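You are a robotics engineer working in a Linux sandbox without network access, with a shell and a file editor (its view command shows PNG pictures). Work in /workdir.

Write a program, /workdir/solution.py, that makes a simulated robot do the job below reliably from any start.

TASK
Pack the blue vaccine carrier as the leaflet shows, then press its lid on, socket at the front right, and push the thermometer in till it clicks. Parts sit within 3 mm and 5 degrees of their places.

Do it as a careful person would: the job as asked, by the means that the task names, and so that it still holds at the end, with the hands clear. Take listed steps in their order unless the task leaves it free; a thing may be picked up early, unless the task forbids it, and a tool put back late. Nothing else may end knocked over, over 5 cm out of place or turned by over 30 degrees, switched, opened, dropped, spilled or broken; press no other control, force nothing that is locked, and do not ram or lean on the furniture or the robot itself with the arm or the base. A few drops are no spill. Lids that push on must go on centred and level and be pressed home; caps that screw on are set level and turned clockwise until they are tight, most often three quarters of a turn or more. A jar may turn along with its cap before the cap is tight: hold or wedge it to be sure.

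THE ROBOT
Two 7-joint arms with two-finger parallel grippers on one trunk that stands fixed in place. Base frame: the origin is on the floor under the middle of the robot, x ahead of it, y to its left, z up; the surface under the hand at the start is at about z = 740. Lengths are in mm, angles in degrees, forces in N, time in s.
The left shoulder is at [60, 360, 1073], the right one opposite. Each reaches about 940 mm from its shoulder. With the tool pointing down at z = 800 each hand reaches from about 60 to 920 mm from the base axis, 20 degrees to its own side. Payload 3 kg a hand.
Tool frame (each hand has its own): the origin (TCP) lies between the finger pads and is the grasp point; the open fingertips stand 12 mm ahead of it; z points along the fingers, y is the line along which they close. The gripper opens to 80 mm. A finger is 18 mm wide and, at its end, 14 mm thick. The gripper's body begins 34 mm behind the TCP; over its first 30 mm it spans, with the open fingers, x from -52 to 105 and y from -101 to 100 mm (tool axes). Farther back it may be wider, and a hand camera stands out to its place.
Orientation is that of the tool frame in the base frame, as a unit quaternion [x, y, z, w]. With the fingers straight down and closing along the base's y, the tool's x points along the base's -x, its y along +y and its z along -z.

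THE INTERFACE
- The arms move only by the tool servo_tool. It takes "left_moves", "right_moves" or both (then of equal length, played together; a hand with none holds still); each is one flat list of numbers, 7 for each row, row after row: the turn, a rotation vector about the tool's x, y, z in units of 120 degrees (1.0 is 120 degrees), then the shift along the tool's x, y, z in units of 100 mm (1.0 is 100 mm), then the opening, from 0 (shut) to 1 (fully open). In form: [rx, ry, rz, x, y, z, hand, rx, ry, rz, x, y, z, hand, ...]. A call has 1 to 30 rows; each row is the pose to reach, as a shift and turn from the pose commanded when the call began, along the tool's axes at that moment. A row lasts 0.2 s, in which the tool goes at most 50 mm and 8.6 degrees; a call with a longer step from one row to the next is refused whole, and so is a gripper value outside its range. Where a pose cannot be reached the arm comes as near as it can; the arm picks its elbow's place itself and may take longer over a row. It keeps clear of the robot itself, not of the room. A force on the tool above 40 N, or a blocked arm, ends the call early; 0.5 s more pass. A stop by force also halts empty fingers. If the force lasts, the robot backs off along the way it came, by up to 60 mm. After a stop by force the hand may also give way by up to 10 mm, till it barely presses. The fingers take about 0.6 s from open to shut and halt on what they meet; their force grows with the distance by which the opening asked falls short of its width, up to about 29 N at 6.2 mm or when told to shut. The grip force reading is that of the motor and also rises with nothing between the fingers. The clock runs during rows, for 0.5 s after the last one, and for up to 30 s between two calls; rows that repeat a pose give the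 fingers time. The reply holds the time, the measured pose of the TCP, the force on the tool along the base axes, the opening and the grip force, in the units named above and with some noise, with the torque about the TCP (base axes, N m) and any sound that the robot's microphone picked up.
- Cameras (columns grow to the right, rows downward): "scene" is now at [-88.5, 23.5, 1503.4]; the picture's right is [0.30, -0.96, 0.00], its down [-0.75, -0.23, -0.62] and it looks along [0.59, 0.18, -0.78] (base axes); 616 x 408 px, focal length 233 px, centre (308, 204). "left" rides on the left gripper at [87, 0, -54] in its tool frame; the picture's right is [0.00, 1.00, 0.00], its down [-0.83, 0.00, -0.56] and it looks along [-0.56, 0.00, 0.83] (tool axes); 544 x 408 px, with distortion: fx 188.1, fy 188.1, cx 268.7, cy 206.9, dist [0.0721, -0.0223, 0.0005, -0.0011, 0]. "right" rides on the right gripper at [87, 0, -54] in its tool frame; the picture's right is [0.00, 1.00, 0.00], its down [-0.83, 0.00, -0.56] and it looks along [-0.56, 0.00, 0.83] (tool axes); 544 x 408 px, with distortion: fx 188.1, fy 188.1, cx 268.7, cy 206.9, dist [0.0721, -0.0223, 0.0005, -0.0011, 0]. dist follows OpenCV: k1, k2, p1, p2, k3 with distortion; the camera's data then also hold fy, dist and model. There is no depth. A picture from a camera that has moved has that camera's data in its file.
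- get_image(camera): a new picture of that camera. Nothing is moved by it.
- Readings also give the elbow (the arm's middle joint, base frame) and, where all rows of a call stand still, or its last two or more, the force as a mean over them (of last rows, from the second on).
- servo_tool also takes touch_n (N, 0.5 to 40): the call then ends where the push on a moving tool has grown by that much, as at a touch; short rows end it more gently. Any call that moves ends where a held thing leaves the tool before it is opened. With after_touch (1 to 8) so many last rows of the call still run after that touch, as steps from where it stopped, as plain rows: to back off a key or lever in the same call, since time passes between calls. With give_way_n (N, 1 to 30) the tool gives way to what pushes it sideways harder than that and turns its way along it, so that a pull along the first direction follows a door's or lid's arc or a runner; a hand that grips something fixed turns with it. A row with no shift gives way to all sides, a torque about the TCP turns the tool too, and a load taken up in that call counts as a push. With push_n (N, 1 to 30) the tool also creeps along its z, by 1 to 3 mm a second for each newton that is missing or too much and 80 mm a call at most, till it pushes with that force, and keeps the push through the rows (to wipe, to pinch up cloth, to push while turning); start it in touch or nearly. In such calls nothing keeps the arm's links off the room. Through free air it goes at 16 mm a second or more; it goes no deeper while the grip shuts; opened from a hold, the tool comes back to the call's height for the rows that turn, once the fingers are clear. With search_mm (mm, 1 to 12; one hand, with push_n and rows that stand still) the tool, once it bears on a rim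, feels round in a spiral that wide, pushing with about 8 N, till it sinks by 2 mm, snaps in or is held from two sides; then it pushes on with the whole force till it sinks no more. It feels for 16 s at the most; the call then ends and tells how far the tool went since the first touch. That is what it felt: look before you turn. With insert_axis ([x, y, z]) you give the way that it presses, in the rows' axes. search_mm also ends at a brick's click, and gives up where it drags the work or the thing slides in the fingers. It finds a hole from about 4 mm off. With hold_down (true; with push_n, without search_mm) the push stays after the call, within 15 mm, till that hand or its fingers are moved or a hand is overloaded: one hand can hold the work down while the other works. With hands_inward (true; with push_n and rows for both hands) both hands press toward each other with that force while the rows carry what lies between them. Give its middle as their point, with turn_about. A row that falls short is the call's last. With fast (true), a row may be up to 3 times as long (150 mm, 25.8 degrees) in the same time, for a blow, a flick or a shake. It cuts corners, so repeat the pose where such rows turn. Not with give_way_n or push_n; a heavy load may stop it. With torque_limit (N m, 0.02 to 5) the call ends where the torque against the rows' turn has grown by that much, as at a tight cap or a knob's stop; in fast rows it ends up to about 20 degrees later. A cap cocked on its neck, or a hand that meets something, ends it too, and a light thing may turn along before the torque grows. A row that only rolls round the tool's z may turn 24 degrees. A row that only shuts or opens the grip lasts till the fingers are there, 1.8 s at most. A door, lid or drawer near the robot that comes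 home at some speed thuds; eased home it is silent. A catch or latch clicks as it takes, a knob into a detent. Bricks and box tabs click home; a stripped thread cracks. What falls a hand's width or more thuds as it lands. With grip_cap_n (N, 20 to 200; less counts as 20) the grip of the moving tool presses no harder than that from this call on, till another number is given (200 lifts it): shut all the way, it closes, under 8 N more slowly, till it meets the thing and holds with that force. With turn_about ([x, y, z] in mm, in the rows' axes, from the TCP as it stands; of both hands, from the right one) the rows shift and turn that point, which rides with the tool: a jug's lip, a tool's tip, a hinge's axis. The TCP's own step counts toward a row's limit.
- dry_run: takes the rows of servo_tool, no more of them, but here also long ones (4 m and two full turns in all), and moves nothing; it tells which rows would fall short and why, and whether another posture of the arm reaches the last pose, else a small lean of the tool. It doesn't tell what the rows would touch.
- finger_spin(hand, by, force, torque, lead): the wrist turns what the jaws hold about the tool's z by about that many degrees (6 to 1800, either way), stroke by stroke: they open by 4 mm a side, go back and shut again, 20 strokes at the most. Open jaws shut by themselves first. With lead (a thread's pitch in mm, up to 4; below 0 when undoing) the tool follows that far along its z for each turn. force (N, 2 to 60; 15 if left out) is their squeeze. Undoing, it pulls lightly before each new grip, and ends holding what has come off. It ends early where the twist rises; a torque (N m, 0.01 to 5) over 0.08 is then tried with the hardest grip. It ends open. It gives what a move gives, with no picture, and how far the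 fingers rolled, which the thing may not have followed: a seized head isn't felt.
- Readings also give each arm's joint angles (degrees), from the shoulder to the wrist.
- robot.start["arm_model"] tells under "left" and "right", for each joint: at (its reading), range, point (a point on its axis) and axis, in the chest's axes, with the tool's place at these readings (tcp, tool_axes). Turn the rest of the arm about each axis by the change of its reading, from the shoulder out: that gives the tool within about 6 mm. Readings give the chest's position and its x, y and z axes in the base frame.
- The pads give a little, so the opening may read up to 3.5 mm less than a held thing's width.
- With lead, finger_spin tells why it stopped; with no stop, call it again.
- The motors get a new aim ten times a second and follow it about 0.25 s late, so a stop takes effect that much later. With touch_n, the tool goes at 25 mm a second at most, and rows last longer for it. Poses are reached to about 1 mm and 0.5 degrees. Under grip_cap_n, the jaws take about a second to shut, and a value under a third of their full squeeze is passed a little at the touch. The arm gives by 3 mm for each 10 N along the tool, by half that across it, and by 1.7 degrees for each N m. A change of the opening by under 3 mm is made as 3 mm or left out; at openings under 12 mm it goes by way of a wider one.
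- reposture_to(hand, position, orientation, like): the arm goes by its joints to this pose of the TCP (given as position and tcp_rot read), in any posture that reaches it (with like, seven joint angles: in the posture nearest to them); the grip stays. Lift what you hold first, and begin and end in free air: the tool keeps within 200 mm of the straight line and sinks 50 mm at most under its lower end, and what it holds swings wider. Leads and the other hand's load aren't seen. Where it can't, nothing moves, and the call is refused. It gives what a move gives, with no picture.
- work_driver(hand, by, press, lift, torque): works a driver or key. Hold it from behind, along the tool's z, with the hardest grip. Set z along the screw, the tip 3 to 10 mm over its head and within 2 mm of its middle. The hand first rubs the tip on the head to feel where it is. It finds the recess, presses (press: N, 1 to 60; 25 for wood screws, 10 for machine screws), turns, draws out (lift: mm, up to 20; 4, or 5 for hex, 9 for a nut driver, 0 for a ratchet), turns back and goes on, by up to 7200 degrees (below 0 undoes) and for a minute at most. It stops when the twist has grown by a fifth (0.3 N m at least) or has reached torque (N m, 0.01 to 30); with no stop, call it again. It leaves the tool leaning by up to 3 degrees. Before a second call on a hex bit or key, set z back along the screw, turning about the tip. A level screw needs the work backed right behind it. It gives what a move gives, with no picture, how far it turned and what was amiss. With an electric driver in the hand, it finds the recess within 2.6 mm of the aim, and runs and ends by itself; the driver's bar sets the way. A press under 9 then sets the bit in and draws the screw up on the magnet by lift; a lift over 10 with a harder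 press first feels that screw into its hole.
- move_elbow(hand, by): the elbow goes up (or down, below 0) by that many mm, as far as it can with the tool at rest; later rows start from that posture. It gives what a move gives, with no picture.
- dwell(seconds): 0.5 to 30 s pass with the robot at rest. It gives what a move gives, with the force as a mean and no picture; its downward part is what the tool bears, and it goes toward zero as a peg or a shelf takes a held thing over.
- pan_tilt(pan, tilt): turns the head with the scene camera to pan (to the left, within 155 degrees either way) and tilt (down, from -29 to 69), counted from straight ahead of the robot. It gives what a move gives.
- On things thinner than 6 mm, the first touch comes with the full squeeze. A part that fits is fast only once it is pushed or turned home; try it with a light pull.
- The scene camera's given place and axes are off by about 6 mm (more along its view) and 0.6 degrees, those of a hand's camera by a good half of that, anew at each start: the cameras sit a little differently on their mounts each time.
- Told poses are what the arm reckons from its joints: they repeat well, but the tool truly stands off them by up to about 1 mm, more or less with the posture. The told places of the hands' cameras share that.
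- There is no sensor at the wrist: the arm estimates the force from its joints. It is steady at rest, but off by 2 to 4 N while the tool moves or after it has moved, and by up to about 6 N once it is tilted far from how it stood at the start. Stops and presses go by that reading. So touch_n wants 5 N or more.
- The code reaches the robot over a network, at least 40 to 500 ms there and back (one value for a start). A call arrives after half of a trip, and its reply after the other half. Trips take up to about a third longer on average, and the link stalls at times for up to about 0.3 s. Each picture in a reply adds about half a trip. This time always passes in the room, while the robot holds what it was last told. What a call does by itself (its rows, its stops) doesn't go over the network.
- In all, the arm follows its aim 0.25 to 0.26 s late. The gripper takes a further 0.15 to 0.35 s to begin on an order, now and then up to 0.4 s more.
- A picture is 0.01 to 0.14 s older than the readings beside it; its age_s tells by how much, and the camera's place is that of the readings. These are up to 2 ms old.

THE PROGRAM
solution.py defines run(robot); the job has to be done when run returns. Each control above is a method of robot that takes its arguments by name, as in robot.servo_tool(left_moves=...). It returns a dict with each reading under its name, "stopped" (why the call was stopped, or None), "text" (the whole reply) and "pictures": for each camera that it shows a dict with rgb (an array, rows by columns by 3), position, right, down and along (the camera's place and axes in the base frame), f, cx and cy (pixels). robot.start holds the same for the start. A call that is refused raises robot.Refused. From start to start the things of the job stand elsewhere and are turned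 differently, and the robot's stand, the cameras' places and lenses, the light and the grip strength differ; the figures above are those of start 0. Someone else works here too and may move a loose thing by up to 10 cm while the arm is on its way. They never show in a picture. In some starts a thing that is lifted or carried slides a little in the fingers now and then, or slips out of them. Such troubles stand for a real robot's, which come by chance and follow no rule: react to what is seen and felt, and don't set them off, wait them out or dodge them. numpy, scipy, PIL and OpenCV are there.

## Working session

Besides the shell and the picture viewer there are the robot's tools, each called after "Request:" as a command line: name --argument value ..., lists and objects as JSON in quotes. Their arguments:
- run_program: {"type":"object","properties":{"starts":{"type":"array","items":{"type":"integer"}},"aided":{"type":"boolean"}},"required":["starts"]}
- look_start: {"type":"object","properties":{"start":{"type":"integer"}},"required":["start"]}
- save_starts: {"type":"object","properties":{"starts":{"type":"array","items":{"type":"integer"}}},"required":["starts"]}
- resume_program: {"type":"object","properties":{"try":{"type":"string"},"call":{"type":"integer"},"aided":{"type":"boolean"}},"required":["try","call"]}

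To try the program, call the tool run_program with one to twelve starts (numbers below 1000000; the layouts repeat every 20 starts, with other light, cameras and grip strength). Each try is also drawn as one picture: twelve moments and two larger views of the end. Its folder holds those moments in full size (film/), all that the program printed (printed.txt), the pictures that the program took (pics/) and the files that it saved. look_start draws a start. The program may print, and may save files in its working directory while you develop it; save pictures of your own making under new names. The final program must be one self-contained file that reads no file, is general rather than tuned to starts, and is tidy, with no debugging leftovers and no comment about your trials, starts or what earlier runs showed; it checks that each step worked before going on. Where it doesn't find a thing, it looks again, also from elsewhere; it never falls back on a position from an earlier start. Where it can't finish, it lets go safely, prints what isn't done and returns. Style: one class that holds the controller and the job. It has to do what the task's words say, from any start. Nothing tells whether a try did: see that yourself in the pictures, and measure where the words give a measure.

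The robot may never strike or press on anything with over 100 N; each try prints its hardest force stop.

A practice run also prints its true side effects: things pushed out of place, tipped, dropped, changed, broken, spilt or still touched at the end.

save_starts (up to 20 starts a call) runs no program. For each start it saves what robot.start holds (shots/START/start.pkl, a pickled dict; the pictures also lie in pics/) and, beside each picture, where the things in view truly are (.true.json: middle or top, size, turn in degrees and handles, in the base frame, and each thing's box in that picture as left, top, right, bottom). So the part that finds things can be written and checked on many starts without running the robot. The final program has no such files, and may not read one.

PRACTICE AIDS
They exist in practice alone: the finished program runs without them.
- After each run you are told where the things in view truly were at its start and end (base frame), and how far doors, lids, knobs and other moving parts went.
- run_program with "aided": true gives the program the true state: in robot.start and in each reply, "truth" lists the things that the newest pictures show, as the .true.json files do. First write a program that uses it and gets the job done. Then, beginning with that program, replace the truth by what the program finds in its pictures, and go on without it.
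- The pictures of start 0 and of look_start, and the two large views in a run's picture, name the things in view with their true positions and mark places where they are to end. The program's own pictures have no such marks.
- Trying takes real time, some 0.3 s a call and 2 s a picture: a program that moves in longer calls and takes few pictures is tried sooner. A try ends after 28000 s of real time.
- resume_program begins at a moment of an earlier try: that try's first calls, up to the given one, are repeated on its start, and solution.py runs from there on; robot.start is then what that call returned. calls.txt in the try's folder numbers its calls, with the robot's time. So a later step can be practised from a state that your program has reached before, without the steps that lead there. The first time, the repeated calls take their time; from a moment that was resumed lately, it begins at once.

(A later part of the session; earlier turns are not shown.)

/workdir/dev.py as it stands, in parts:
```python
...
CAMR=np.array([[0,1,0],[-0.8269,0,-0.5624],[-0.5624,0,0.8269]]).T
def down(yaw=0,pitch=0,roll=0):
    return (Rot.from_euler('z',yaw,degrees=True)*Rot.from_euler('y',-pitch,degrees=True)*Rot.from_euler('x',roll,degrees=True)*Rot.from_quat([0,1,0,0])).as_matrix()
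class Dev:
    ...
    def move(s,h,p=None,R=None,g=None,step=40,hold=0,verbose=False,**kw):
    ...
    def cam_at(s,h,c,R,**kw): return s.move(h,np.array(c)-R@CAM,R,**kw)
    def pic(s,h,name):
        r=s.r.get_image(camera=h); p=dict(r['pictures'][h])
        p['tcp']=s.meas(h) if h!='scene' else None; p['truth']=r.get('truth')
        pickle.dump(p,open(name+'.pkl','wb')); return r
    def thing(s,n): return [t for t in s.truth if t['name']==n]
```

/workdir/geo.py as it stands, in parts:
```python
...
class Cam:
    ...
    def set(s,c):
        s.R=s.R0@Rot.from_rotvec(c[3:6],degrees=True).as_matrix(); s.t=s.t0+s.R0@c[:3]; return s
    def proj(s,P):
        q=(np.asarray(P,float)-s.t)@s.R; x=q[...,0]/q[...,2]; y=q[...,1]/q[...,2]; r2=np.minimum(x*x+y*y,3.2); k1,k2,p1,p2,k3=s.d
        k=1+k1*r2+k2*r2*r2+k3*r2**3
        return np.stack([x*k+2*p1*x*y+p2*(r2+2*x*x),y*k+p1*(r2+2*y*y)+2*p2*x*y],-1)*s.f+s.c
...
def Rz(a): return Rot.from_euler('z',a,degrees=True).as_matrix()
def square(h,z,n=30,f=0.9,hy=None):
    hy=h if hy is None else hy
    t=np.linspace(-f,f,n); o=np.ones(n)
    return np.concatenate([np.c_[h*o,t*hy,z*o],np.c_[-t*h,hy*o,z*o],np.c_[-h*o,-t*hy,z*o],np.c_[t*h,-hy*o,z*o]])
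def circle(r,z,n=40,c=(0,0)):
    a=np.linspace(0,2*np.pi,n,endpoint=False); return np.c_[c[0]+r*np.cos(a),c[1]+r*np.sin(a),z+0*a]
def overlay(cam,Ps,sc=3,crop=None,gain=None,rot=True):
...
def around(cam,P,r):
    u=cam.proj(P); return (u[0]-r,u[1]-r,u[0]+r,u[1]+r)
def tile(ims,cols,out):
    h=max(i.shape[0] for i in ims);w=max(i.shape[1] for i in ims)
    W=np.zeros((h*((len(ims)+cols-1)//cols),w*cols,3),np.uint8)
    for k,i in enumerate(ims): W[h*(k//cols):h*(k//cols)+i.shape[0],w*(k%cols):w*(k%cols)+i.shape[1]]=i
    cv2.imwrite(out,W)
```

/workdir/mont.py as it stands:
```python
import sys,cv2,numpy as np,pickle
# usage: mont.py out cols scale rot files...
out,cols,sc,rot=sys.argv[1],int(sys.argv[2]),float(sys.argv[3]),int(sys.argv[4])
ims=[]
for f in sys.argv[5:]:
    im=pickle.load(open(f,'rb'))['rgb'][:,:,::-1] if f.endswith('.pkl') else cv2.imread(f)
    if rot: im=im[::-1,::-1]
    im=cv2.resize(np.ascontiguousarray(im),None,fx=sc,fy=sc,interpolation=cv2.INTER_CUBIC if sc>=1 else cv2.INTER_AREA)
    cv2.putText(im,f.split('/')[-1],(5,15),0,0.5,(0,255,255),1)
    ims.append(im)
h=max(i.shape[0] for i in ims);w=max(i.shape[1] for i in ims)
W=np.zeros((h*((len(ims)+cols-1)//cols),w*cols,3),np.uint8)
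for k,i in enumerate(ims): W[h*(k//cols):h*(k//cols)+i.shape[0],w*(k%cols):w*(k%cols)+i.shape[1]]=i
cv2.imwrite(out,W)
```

View /workdir/pics/m.png

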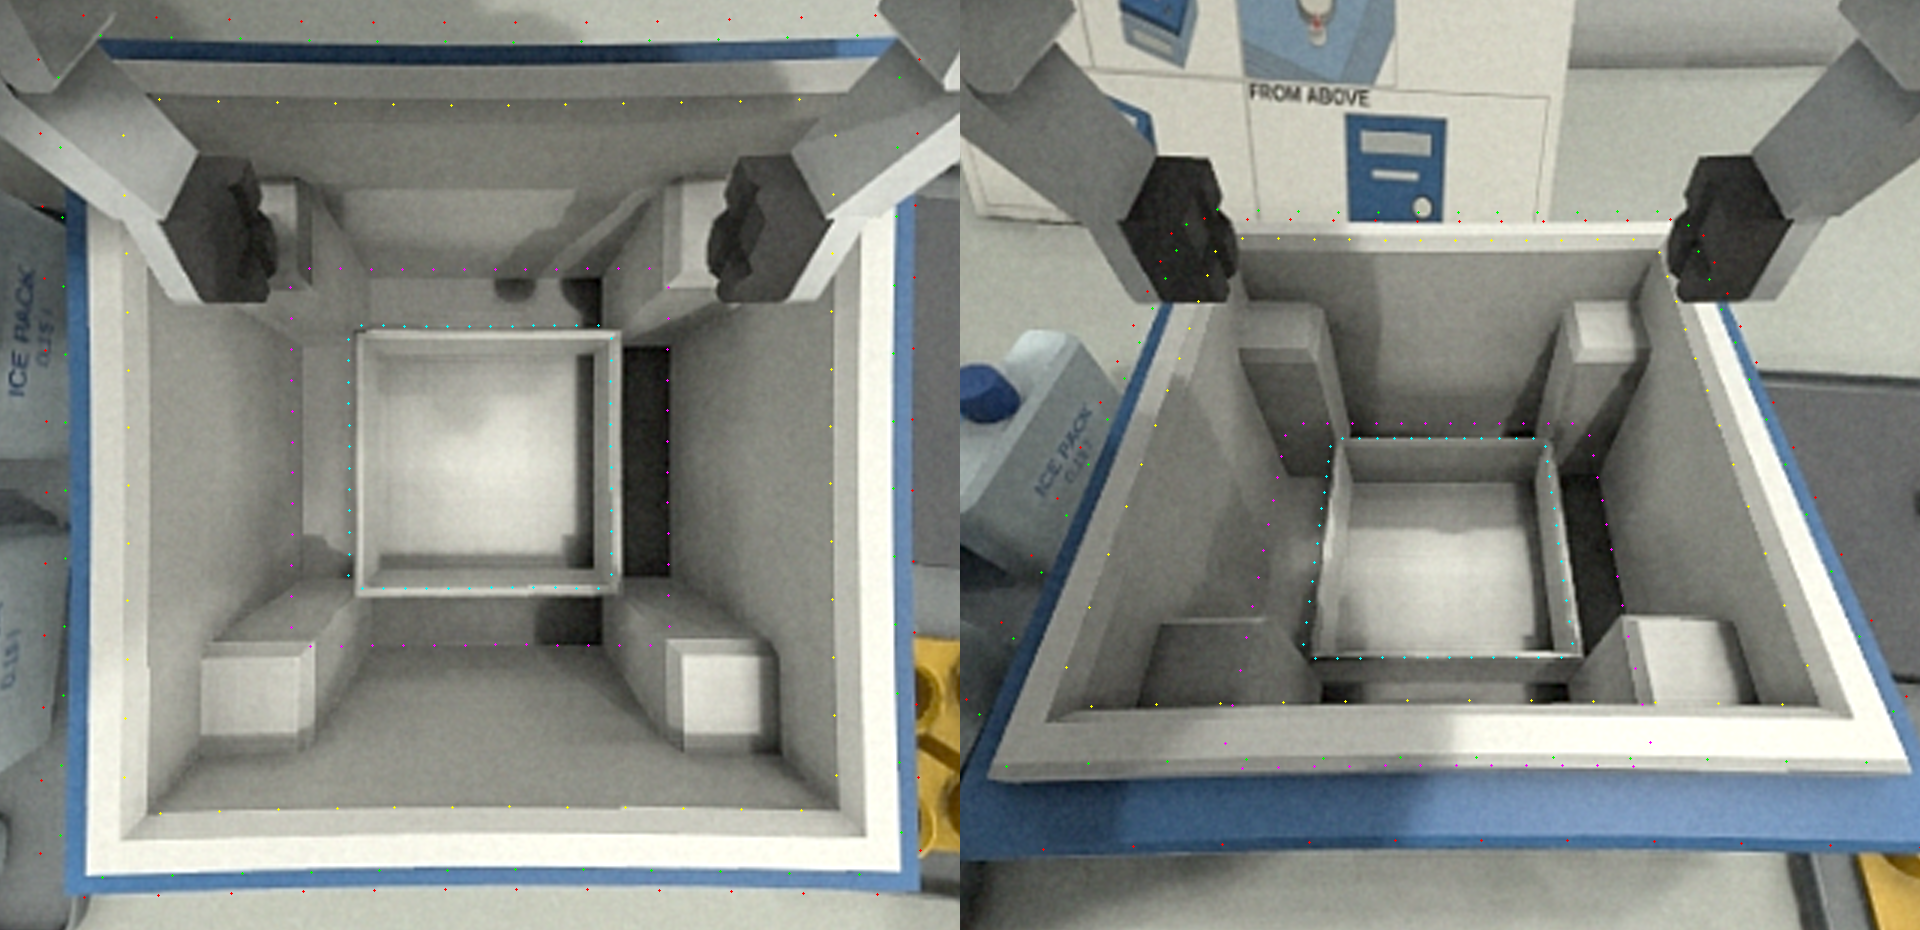

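```bash
cd /workdir; cat >> geo.py <<'E'
from scipy.optimize import least_squares
def finger_mask():
    m=np.zeros((408,544),np.uint8)
    L=np.array([[0,0],[0,35],[35,35],[60,80],[165,150],[205,150],[205,110],[195,85],[145,45],[145,35],[272,35],[272,0]])
    R=L.copy(); R[:,0]=544-R[:,0]
    cv2.fillPoly(m,[L,R],1); return m[::-1,::-1].astype(bool)
FM=finger_mask()
def chan(cam,k):
    if not hasattr(cam,'ch'): cam.ch={}
    if k not in cam.ch:
        a=cam.rgb.astype(np.float32); a=cv2.GaussianBlur(a,(0,0),0.6); r,g,b=a[...,0],a[...,1],a[...,2]; s=r+g+b+20
        cam.ch[k]={'gray':np.log(s),'lin':s/300,'blue':(b-r)/s*3,'red':(r-g)/s*3,'yellow':(r+g-2*b)/s*1.5,'r':r/100}[k]
    return cam.ch[k]
def search(cam,P,T,ch,rng,pol=0,thr=0.02):
    u=cam.proj(P); t=cam.proj(P+T*0.5)-u; t/=np.linalg.norm(t,axis=1)[:,None]+1e-9; n=np.c_[t[:,1],-t[:,0]]
    s=np.arange(-rng-1,rng+1.01,0.25)
    prof=0
    for o in (-1.5,-.75,0,.75,1.5):
        q=u[:,None]+s[None,:,None]*n[:,None]+o*t[:,None]
        prof=prof+map_coordinates(chan(cam,ch),[q[...,1],q[...,0]],order=1,mode='nearest')/5
    g=(prof[:,4:]-prof[:,:-4]); s=s[2:-2]
    g=np.abs(g) if pol==0 else g*pol
    i=np.argmax(g,1); ok=(i>0)&(i<len(s)-1); i=i.clip(1,len(s)-2); k=np.arange(len(i))
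    a,b,c=g[k,i-1],g[k,i],g[k,i+1]; d=s[i]+0.25*0.5*(a-c)/np.minimum(a-2*b+c,-1e-9)
    ok&=(b>thr)&(u[:,0]>4)&(u[:,0]<539)&(u[:,1]>4)&(u[:,1]<403)&(((P-cam.t)@cam.R)[:,2]>20)
    ui=np.round(u).astype(int); ok&=~FM[ui[:,1].clip(0,407),ui[:,0].clip(0,543)]
    return u+d[:,None]*n,n,ok
def bundle(cams,model,x0,free,prior,rngs=(6,4,2.5,1.5,1.5),verbose=True):
    # model(x,cam index)-> list of (name,P,T,chan,pol,visible or None); x is a dict
    x=dict(x0)
    corr=lambda x:np.array([x['c%d'%i] for i in range(6)])
    for rng in rngs:
        obs=[]
        for i,c in enumerate(cams):
            c.set(corr(x))
            o=[]
            for nm,P,T,ch,pol,vis in model(x,c):
                q,n,ok=search(c,P,T,ch,rng,pol)
                if vis is not None: ok&=vis
                o.append((q,n,ok,nm))
            obs.append(o)
        def res(v,split=False):
            y=dict(x); y.update(zip(free,v)); r=[];names=[]
            for c,o in zip(cams,obs):
                c.set(corr(y))
                for (nm,P,T,*_),(q,n,ok,_) in zip(model(y,c),o):
                    r.append(((c.proj(P[ok])-q[ok])*n[ok]).sum(1)); names.append(nm)
            if split: return r,names
            return np.concatenate(r+[[0.3*(y[k]-m)/s for k,(m,s) in prior.items()]])
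        sol=least_squares(res,[x[k] for k in free],loss='soft_l1',f_scale=0.3)
        x.update(zip(free,sol.x))
    r,names=res(sol.x,True)
    if verbose:
        print({k:round(float(x[k]),2) for k in free})
        for nm in dict.fromkeys(names):
            e=np.concatenate([a for a,b in zip(r,names) if b==nm]); print('  ',nm,len(e),'med|r| %.2f'%np.median(np.abs(e)) if len(e) else '')
    return x
def sq(h,z,n=24,f=0.85,hy=None):
    P=square(h,z,n,f,hy); T=np.repeat([[0,1,0],[-1,0,0],[0,-1,0],[1,0,0]],n,0).astype(float); return P,T
def ci(r,z,n=40,c=(0,0)):
    a=np.linspace(0,2*np.pi,n,endpoint=False); return circle(r,z,n,c),np.c_[-np.sin(a),np.cos(a),0*a]
E
cat > t2.py <<'E'
from geo import *
for st,c0,a0 in ((6,(499,83),1),(1,(509,146),-2)):
  cams=[Cam(f'runs/003_start{st}/car{i}.pkl') for i in range(5)]
  def model(x,cam):
    R=Rz(x['a']); c=np.array([x['x'],x['y'],0]); e=(cam.t0-c)@R; out=[]
    def add(nm,P,T,ch,pol,vis=None): out.append((nm,P@R.T+c,T@R.T,ch,pol,vis))
    def inside(P,h=79,z=872):
        q=P+(e-P)*((z-P[:,2])/(e[2]-P[:,2]))[:,None]; return np.abs(q[:,:2]).max(1)<h
    P,T=sq(x['hA'],x['zA']); N=np.c_[T[:,1],-T[:,0],T[:,2]]; slope=((P-e)*N).sum(1)/(e[2]-P[:,2])
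    add('A',P,T,'blue',0,slope<0.7)
    P,T=sq(x['hB'],x['zB']); slope=((P-e)*N).sum(1)/(e[2]-P[:,2]); add('B',P,T,'r',0,slope>0.4)
    if 'hC' in x:
        add('C',*sq(x['hC'],x['zB']),'gray',0)
        add('D',*sq(x['hD'],x['zD']),'gray',0)
        P,T=sq(x['hD'],x['zE'],f=0.45); add('E',P,T,'gray',0,inside(P)&(slope>0.1)&(slope<0.65))
        P,T=sq(x['hF'],x['zF']); add('F',P,T,'gray',0,inside(P))
        P,T=sq(x['hG'],x['zG'],f=.7); add('G',P,T,'gray',0,inside(P)&(((P-e)*N).sum(1)>20))
        P,T=sq(x['hH'],x['zH'],n=80,f=1.35); k=np.abs(P[:,:2]).max(1)>x['hH']+3
        add('H',P,T,'gray',0,inside(P)&k)
    return out
  x={'c%d'%i:0. for i in range(6)}; x.update(x=c0[0],y=c0[1],a=a0,hA=105,zA=862,hB=91,zB=877)
  prior={'c%d'%i:(0,2.5 if i<3 else .3) for i in range(6)}
  x=bundle(cams,model,x,['c%d'%i for i in range(6)]+['x','y','a','zA','hB'],prior,rngs=(7,5,3,2,1.5))
  x.update(hC=84,hD=81,zD=872,zE=760,hF=50,zF=790,hG=47,zG=765,hH=56,zH=845)
  x=bundle(cams,model,x,['hC','hD','zD','zE','hF','zF','zG','hH','zH'],{},rngs=(3,3,2,2,1.5))
  x=bundle(cams,model,x,['c%d'%i for i in range(6)]+['x','y','a','zA','hB','hC','hD','zD','zE','hF','zF','zG','hH','zH'],prior,rngs=(1.5,1.5))
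  if st==6: tile([overlay(cams[i],[m[1][m[5]] if m[5] is not None else m[1] for m in model(x,cams[i])],sc=3,crop=(110,50,430,360)) for i in (1,3)],2,'pics/m.png')
E
python3 t2.py
```

```text
{'c0': 1.88, 'c1': 2.8, 'c2': -1.39, 'c3': 0.05, 'c4': 0.09, 'c5': -0.02, 'x': 499.42, 'y': 82.67, 'a': 1.06, 'zA': 861.04, 'hB': 90.16}
   A 172 med|r| 0.43
   B 322 med|r| 0.19
{'hC': 82.89, 'hD': 79.87, 'zD': 872.49, 'zE': 759.23, 'hF': 49.68, 'zF': 796.06, 'zG': 759.25, 'hH': 53.32, 'zH': 848.23}
   A 172 med|r| 0.43
   B 322 med|r| 0.19
   C 415 med|r| 0.17
   D 425 med|r| 0.18
   E 138 med|r| 0.18
   F 456 med|r| 0.36
   G 295 med|r| 0.23
   H 308 med|r| 0.18
{'c0': 1.78, 'c1': 2.61, 'c2': -1.26, 'c3': -0.01, 'c4': 0.12, 'c5': 0.14, 'x': 499.4, 'y': 82.61, 'a': 0.93, 'zA': 860.8, 'hB': 90.07, 'hC': 82.84, 'hD': 79.86, 'zD': 872.39, 'zE': 759.16, 'hF': 49.64, 'zF': 796.14, 'zG': 759.28, 'hH': 53.32, 'zH': 848.16}
   A 172 med|r| 0.38
   B 321 med|r| 0.22
   C 406 med|r| 0.16
   D 426 med|r| 0.19
   E 138 med|r| 0.20
   F 455 med|r| 0.28
   G 300 med|r| 0.21
   H 310 med|r| 0.17
{'c0': -2.09, 'c1': 0.39, 'c2': 1.18, 'c3': -0.03, 'c4': 0.28, 'c5': -0.7, 'x': 509.22, 'y': 145.56, 'a': -1.32, 'zA': 861.48, 'hB': 90.21}
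   A 167 med|r| 0.25
   B 317 med|r| 0.20
{'hC': 83.01, 'hD': 80.03, 'zD': 872.39, 'zE': 758.22, 'hF': 49.65, 'zF': 795.71, 'zG': 758.82, 'hH': 53.49, 'zH': 847.75}
   A 168 med|r| 0.24
   B 318 med|r| 0.20
   C 410 med|r| 0.21
   D 418 med|r| 0.22
   E 144 med|r| 0.33
   F 460 med|r| 0.35
   G 329 med|r| 0.32
   H 328 med|r| 0.21
{'c0': -1.91, 'c1': 0.44, 'c2': 1.15, 'c3': -0.05, 'c4': 0.23, 'c5': -0.29, 'x': 509.25, 'y': 145.58, 'a': -1.69, 'zA': 861.37, 'hB': 90.24, 'hC': 83.01, 'hD': 79.97, 'zD': 872.56, 'zE': 758.58, 'hF': 49.59, 'zF': 796.03, 'zG': 759.01, 'hH': 53.45, 'zH': 847.91}
   A 169 med|r| 0.25
   B 317 med|r| 0.25
   C 420 med|r| 0.22
   D 419 med|r| 0.22
   E 144 med|r| 0.25
   F 457 med|r| 0.28
   G 329 med|r| 0.28
   H 327 med|r| 0.20
```

View /workdir/pics/m.png

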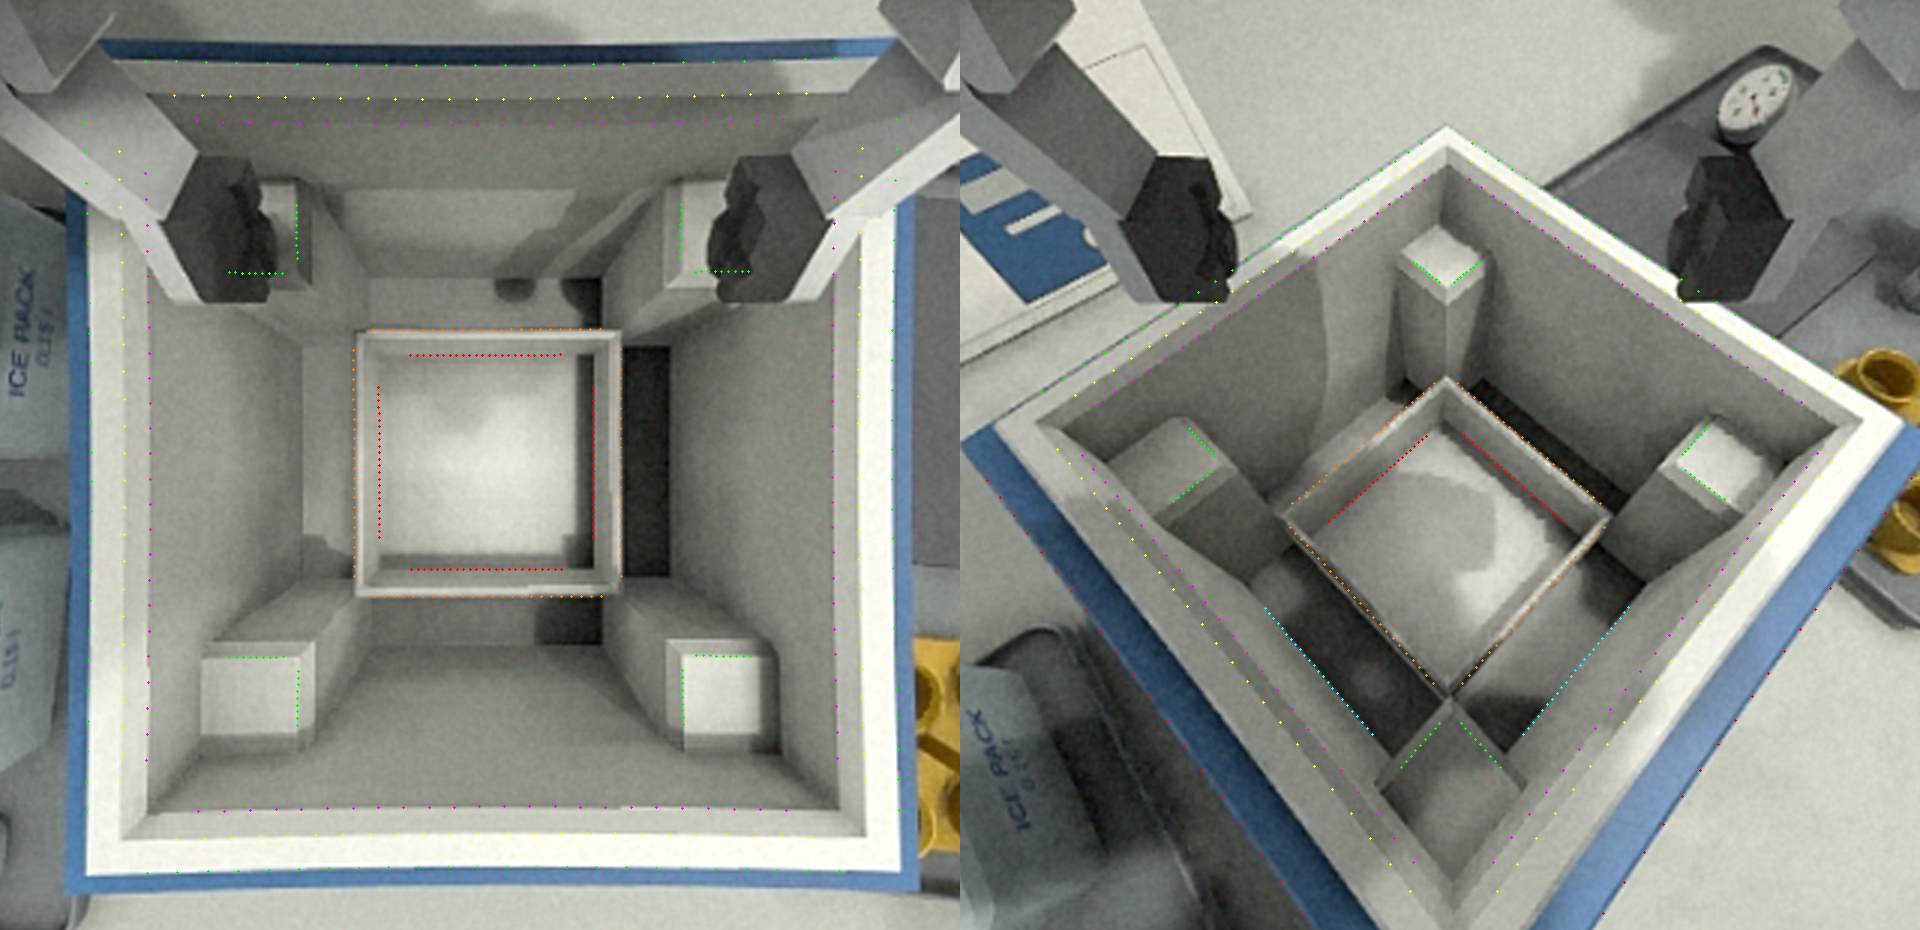

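```bash
cd /workdir; cat > solution.py <<'E'
import sys; sys.path.insert(0,'/workdir')
from dev import *
def look(d,h,name,target,dist,yaw,elev):
    R=down(yaw,elev-34.2)
    ax=R@CAMR[:,2]
    d.cam_at(h,np.array(target)-ax*dist,R)
    d.pic(h,name)
def run(robot):
    d=Dev(robot)
    C=d.thing('insulated carrier')[0]; c=np.array(C['centre']); a=C['yaw']+90
    d.move('left',[500,500,1100])
    top=c*[1,1,0]+[0,0,877]
    look(d,'right','car0',top,200,a,0)
    look(d,'right','car1',top,130,a,0)
    look(d,'right','car2',top-[0,0,30],190,a,34)
    look(d,'right','car3',top-[0,0,30],190,a+45,25)
    look(d,'right','car4',top-[0,0,30],190,a+90,34)
    for yaw,off in ((0,(0,0)),(0,(-28,-28)),(0,(28,28)),(45,(0,0)),(45,(-28,-28)),(45,(28,-28)),(90,(28,-28))):
        o=np.array([*off,0])
        d.move('right',top+o+[0,0,0],down(a+yaw),g=0.25)
        d.move('right',top+o+[0,0,-20])
        r=d.move('right',top+o+[0,0,-60],touch_n=6,step=5); print('TOUCH',yaw,off,r['right_position'],r['right_moment'])
        d.move('right',top+o+[0,0,0])
    print(r['text'])
    d.move('right',[500,-100,1050],down(0),g=1)
    d.move('left',[500,200,1050],down(-90,45)); d.pic('left','grip0')
    d.move('right',[500,-100,1050],down(90)); d.pic('left','grip1')
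    d.move('right',[500,-100,1050],down(90),g=0.25,hold=4); d.pic('left','grip2'); d.pic('right','grip3')
    d.move('left',[500,400,1100],down(0))
    d.move('right',[450,-100,950],down(0),g=1)
    c=np.array(d.thing('vial rack')[0]['centre'])
    look(d,'right','rack0',c,160,0,10)
    look(d,'right','rack1',c,170,45,45)
    look(d,'right','rack2',c,170,90,50)
    look(d,'right','rack3',c,170,-45,40)
    c=np.array(d.thing('dial thermometer')[0]['centre'])
    d.move('right',c+[-50,0,200],down(0))
    look(d,'right','th0',c,130,0,10)
    look(d,'right','th1',c,150,45,55)
    look(d,'right','th2',c,150,90,55)
    look(d,'right','th3',c,150,-45,45)
    c=np.array(d.thing('foam pad')[0]['centre'])
    look(d,'right','foam0',c,190,0,10)
    look(d,'right','foam1',c,170,0,45)
    look(d,'right','foam2',c,190,80,45)
E
```

```text
(no output)
```

Request:
run_program --starts '[6]' --aided true

```text
start 6: the program ran to its end; ended at 92 s after 72 calls; force stops 0; side effects: none; picture: runs/004_start6/film.png
truly, at the start (base frame, mm): insulated carrier middle [499.0, 83.0, 808.0], turned -89.0 degrees; ice pack middle [342.0, 479.0, 787.0], turned -95.0 degrees; ice pack middle [330.0, 340.0, 787.0], turned -95.0 degrees; ice pack middle [420.0, 284.0, 787.0], turned -5.0 degrees; ice pack middle [547.0, 273.0, 787.0], turned -5.0 degrees; vial rack middle [378.0, -113.0, 785.0], turned -94.0 degrees; vaccine vial middle [414.0, -226.0, 771.0], turned -94.0 degrees; vaccine vial middle [496.0, -308.0, 771.0], turned -175.0 degrees; vaccine vial middle [373.0, -187.0, 771.0], turned -111.0 degrees; vaccine vial middle [386.0, -271.0, 771.0], turned -137.0 degrees; foam pad middle [532.0, -160.0, 760.0], turned -94.0 degrees; carrier lid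 middle [505.0, 426.0, 776.0], turned -95.0 degrees; dial thermometer middle [569.0, -286.0, 758.0], turned 117.0 degrees; vaccine carrier leaflet middle [865.0, 215.0, 873.0], turned -94.0 degrees; vial tray middle [466.0, -205.0, 750.0], turned -94.0 degrees
truly, at the end (base frame, mm): insulated carrier middle [499.0, 83.0, 808.0], turned -89.0 degrees; ice pack middle [342.0, 479.0, 787.0], turned -95.0 degrees; ice pack middle [330.0, 340.0, 787.0], turned -95.0 degrees; ice pack middle [420.0, 284.0, 787.0], turned -5.0 degrees; ice pack middle [547.0, 273.0, 787.0], turned -5.0 degrees; vial rack middle [378.0, -113.0, 785.0], turned -94.0 degrees; vaccine vial middle [414.0, -226.0, 771.0], turned -94.0 degrees; vaccine vial middle [496.0, -308.0, 771.0], turned -175.0 degrees; vaccine vial middle [373.0, -187.0, 771.0], turned -111.0 degrees; vaccine vial middle [386.0, -271.0, 771.0], turned -137.0 degrees; foam pad middle [532.0, -160.0, 760.0], turned -94.0 degrees; carrier lid middle [505.0, 426.0, 776.0], turned -95.0 degrees; dial thermometer middle [569.0, -286.0, 758.0], turned 117.0 degrees; vial tray middle [466.0, -205.0, 750.0], turned -94.0 degrees; ice pack tray middle [457.0, 394.0, 746.0], turned -95.0 degrees
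, -190.0]
chest position: [-0.0, -0.0, 1072.9]
chest axes: [[1.0, 0.0, 0.0], [0.0, 1.0, 0.0], [0.0, 0.0, 1.0]]
head pan, tilt: [12.2, 52.2]
stopped in row 5 (right hand): the force on the tool changed by as much as was asked; the commanded pose now lies on the row's line, as far along as the tool got
right to [ 500. -100. 1050.] err [ 1.2 -0.4 -0.2] [0.11 0.   0.  ] F [0.0, -1.6, -1.6] w 79.7 stop None pics [] t 48.4
left to [ 500.  200. 1050.] err [-0.7 -0.2  0.4] [-0.08 -0.3   0.12] F [0.6, 2.9, -3.1] w 80.0 stop None pics [] t 51.8
right to [ 500. -100. 1050.] err [ 1.1 -0.4 -0.2] [-0.16  0.32  0.49] F [-0.4, -0.5, 0.1] w 79.7 stop None pics [] t 54.8
right to [ 500. -100. 1050.] err [ 1.1 -0.4 -0.2] [-0.08  0.24  0.16] F [-0.1, -1.1, -0.3] w 20.2 stop None pics [] t 57.1
left to [ 500.  400. 1100.] err [-0.6  0.3  0. ] [ 0.23 -0.11  0.  ] F [-0.4, 0.3, -3.1] w 80.0 stop None pics [] t 60.5
right to [ 450. -100.  950.] err [ 0.3 -0.1  0. ] [0.11 0.23 0.  ] F [0.1, -1.4, -2.4] w 79.5 stop None pics [] t 63.6
right to [ 407.4 -113.   857.6] err [-0.1 -0.2  0.4] [0.16 0.4  0.2 ] F [-0.1, -1.1, -2.1] w 79.5 stop None pics [] t 65.0
right to [ 360.6 -130.4  868.4] err [ 0.2 -0.2  0.8] [0.4  0.14 0.44] F [-0.4, 0.7, -1.0] w 79.5 stop None pics [] t 67.2
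right to [ 378.  -144.9  866. ] err [ 0.4 -0.1  0.3] [0.13 0.45 0.31] F [1.0, 0.2, -0.8] w 79.5 stop None pics [] t 69.1
right to [ 365.8 -100.8  870.3] err [ 0.5 -0.1 -0.2] [ 0.1   0.42 -0.08] F [-0.2, -0.4, -1.8] w 79.5 stop None pics [] t 73.2
right to [ 519. -286.  958.] err [ 0.8 -0.5 -0.7] [0.34 0.46 0.11] F [0.5, 0.4, -1.1] w 79.5 stop None pics [] t 75.2
right to [ 603.6 -286.   801.1] err [-0.4  0.5 -1.9] [0.14 0.4  0.09] F [-1.3, 0.7, -1.7] w 79.5 stop None pics [] t 76.8
right to [ 553.2 -301.8  824.4] err [-0.1  0.7 -1.1] [-0.04  0.18  0.44] F [1.5, 0.5, -1.8] w 79.5 stop None pics [] t 79.1
right to [ 569.  -308.4  824.4] err [-0.3  0.2 -1.1] [0.15 0.37 0.23] F [1.7, -1.7, -1.4] w 79.5 stop None pics [] t 81.0
right to [ 561.6 -278.6  827.3] err [-0.2  0.7 -1.1] [-0.12  0.04  0.1 ] F [0.4, 0.5, -0.7] w 79.5 stop None pics [] t 85.0
right to [ 556.2 -160.   862.2] err [-0.6 -0.2 -0.6] [0.41 0.29 0.26] F [0.4, -1.5, -2.9] w 79.5 stop None pics [] t 87.3
right to [ 507.3 -160.   843.4] err [-0.5  0.5 -1. ] [-0.11  0.36 -0.01] F [1.0, -0.5, -1.3] w 79.5 stop None pics [] t 89.2
right to [ 525.3 -198.2  857.6] err [-0.2  0.  -0.8] [-0.01  0.44  0.18] F [-0.1, 0.5, -0.1] w 79.5 stop None pics [] t 92.0
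```

```bash
cd /workdir; grep -B1 TOUCH runs/004_start6/printed.txt | cut -c1-200; python3 mont.py pics/m.png 2 1.7 1 runs/004_start6/grip{0,1,2,3}.pkl
```

```text
right to [499.  83. 817.] err [ 0.7  0.5 25.4] [-0.    0.23 -0.08] F [0.4, -0.5, -1.2] w 19.5 stop stopped in row 5 (right hand): the force on the tool changed by as much as was asked; the commanded p
TOUCH 0 (0, 0) [499.7, 83.5, 842.4] [0.03, 0.12, 0.07]
--
right to [471.  55. 817.] err [ 0.4 -0.1 25.5] [-0.23 -0.35 -0.08] F [-0.2, 0.6, -1.2] w 19.5 stop stopped in row 5 (right hand): the force on the tool changed by as much as was asked; the commanded p
TOUCH 0 (-28, -28) [471.4, 54.9, 842.5] [-0.11, -0.06, 0.09]
--
right to [527. 111. 817.] err [-0.5  1.1 24.9] [0.57 0.   0.03] F [0.3, -1.0, 0.2] w 19.5 stop stopped in row 5 (right hand): the force on the tool changed by as much as was asked; the commanded pose 
TOUCH 0 (28, 28) [526.5, 112.1, 841.9] [0.04, 0.18, 0.02]
--
right to [499.  83. 817.] err [-0.7  0.  12.7] [-0.26  0.02 -0.1 ] F [-0.7, 0.5, -1.3] w 19.5 stop stopped in row 8 (right hand): the force on the tool changed by as much as was asked; the commanded p
TOUCH 45 (0, 0) [498.3, 83.0, 829.7] [-0.05, -0.07, -0.02]
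--
right to [471.  55. 817.] err [ 0.7 -0.4 25.7] [-0.04  0.11  0.41] F [1.1, -1.4, -0.9] w 19.5 stop stopped in row 5 (right hand): the force on the tool changed by as much as was asked; the commanded p
TOUCH 45 (-28, -28) [471.7, 54.6, 842.7] [0.04, 0.14, 0.06]
--
right to [527.  55. 817.] err [ 0.6 -0.3 25.2] [-0.32 -0.13 -0.1 ] F [0.3, 1.2, -0.3] w 19.5 stop stopped in row 5 (right hand): the force on the tool changed by as much as was asked; the commanded po
TOUCH 45 (28, -28) [527.6, 54.7, 842.2] [-0.27, -0.04, -0.04]
--
right to [527.  55. 817.] err [-0.5 -0.8 25.4] [ 0.16 -0.16 -0.19] F [0.7, -0.7, -1.0] w 19.5 stop stopped in row 5 (right hand): the force on the tool changed by as much as was asked; the commanded p
TOUCH 90 (28, -28) [526.5, 54.2, 842.4] [0.01, 0.14, 0.01]
```

View /workdir/pics/m.png

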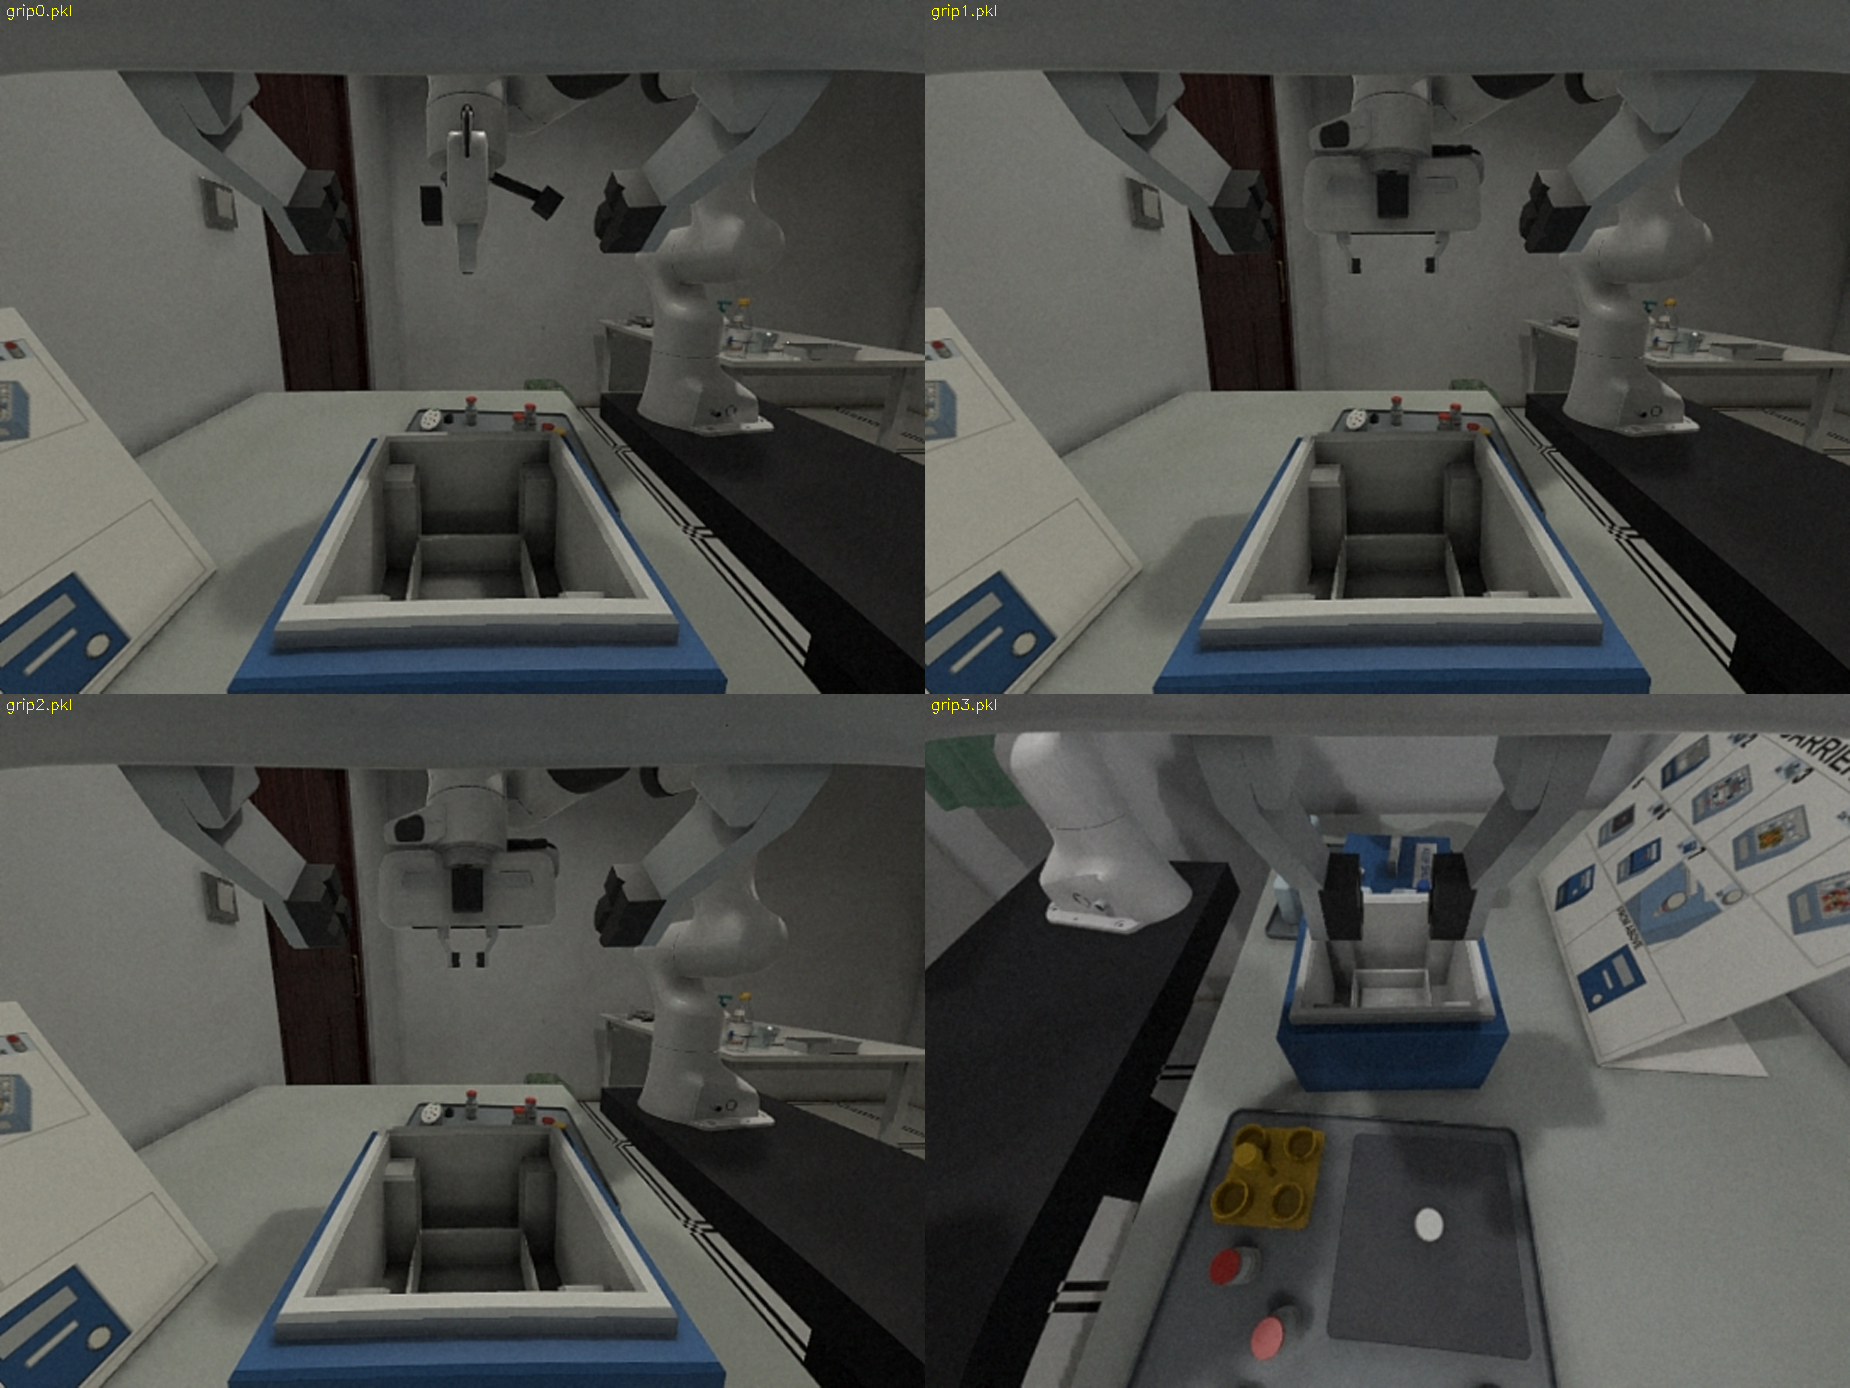

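```bash
cd /workdir; cat > calib.py <<'E'
from geo import *
def carrier_model(x,cam):
    R=Rz(x['a']); c=np.array([x['x'],x['y'],0]); e=(cam.t0-c)@R; out=[]
    def add(nm,P,T,ch,pol,vis=None): out.append((nm,P@R.T+c,T@R.T,ch,pol,vis))
    def inside(P,h=79,z=872):
        q=P+(e-P)*((z-P[:,2])/(e[2]-P[:,2]))[:,None]; return np.abs(q[:,:2]).max(1)<h
    P,T=sq(105,861); N=np.c_[T[:,1],-T[:,0],T[:,2]]; slope=((P-e)*N).sum(1)/(e[2]-P[:,2])
    add('A',P,T,'blue',0,slope<0.7)
    P,T=sq(90.1,877); slope=((P-e)*N).sum(1)/(e[2]-P[:,2]); add('B',P,T,'r',0,slope>0.4)
    if x.get('fine'):
        add('C',*sq(82.9,877),'gray',0)
        add('D',*sq(79.9,872.5),'gray',0)
        P,T=sq(49.6,796); add('F',P,T,'gray',0,inside(P))
        P,T=sq(53.4,848,n=80,f=1.35); k=np.abs(P[:,:2]).max(1)>56.4
        add('H',P,T,'gray',0,inside(P)&k)
    return out
def calib(files,c0,a0):
    cams=[Cam(f) for f in files]
    x={'c%d'%i:0. for i in range(6)}; x.update(x=c0[0],y=c0[1],a=a0)
    prior={'c%d'%i:(0,2.5 if i<3 else .3) for i in range(6)}
    fr=['c%d'%i for i in range(6)]+['x','y','a']
    x=bundle(cams,carrier_model,x,fr,prior,rngs=(7,5,3,2,1.5),verbose=False); x['fine']=1
    x=bundle(cams,carrier_model,x,fr,prior,rngs=(1.5,1.5),verbose=False)
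    print({k:round(float(v),2) for k,v in x.items()})
    return {k:v for k,v in x.items() if k[0]=='c'}
if __name__=='__main__':
    C={}
    C['R6']=calib([f'runs/004_start6/car{i}.pkl' for i in range(5)],(499,83),1)
    C['L6']=calib([f'runs/003_start6/car{i}.pkl' for i in range(5)],(499,83),1)
    C['L1']=calib([f'runs/003_start1/car{i}.pkl' for i in range(5)],(509,146),-2)
    pickle.dump(C,open('cal.pkl','wb'))
E
python3 calib.py; cat > t3.py <<'E'
from geo import *
C=pickle.load(open('cal.pkl','rb')); cr=np.array(list(C['R6'].values()))
cams=[Cam(f'runs/004_start6/rack{i}.pkl',cr) for i in range(4)]
def model(x,cam):
    R=Rz(x['a']); c=np.array([x['x'],x['y'],0]); out=[]
    def add(nm,P,T,ch,pol,vis=None): out.append((nm,P@R.T+c,T@R.T,ch,pol,vis))
    add('base',*sq(46,x['zb'],n=10,f=.3),'yellow',0)
    for sx in(-1,1):
        for sy in (-1,1):
            add('cupo',*ci(x['ro'],x['zc'],c=(sx*x['p'],sy*x['p'])),'gray',0)
    add('knob',*ci(x['rk'],826),'gray',0)
    return out
x=dict(C['R6']); x.update(x=378,y=-113,a=-4,zb=748,ro=15,zc=768,p=28,rk=9)
tile([overlay(c,[m[1] for m in model(x,c)],sc=6,crop=around(c,[378,-113,780],75)) for c in cams],2,'pics/m.png')
E
python3 t3.py
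```

```text
{'c0': 1.94, 'c1': 1.59, 'c2': 2.66, 'c3': -0.29, 'c4': -0.07, 'c5': -0.34, 'x': 498.73, 'y': 82.8, 'a': 1.54, 'fine': 1.0}
{'c0': 1.52, 'c1': 2.61, 'c2': -1.36, 'c3': -0.01, 'c4': 0.2, 'c5': 0.03, 'x': 499.41, 'y': 82.6, 'a': 1.06, 'fine': 1.0}
{'c0': -2.35, 'c1': 0.39, 'c2': 1.34, 'c3': -0.07, 'c4': 0.37, 'c5': -0.56, 'x': 509.26, 'y': 145.58, 'a': -1.39, 'fine': 1.0}
```

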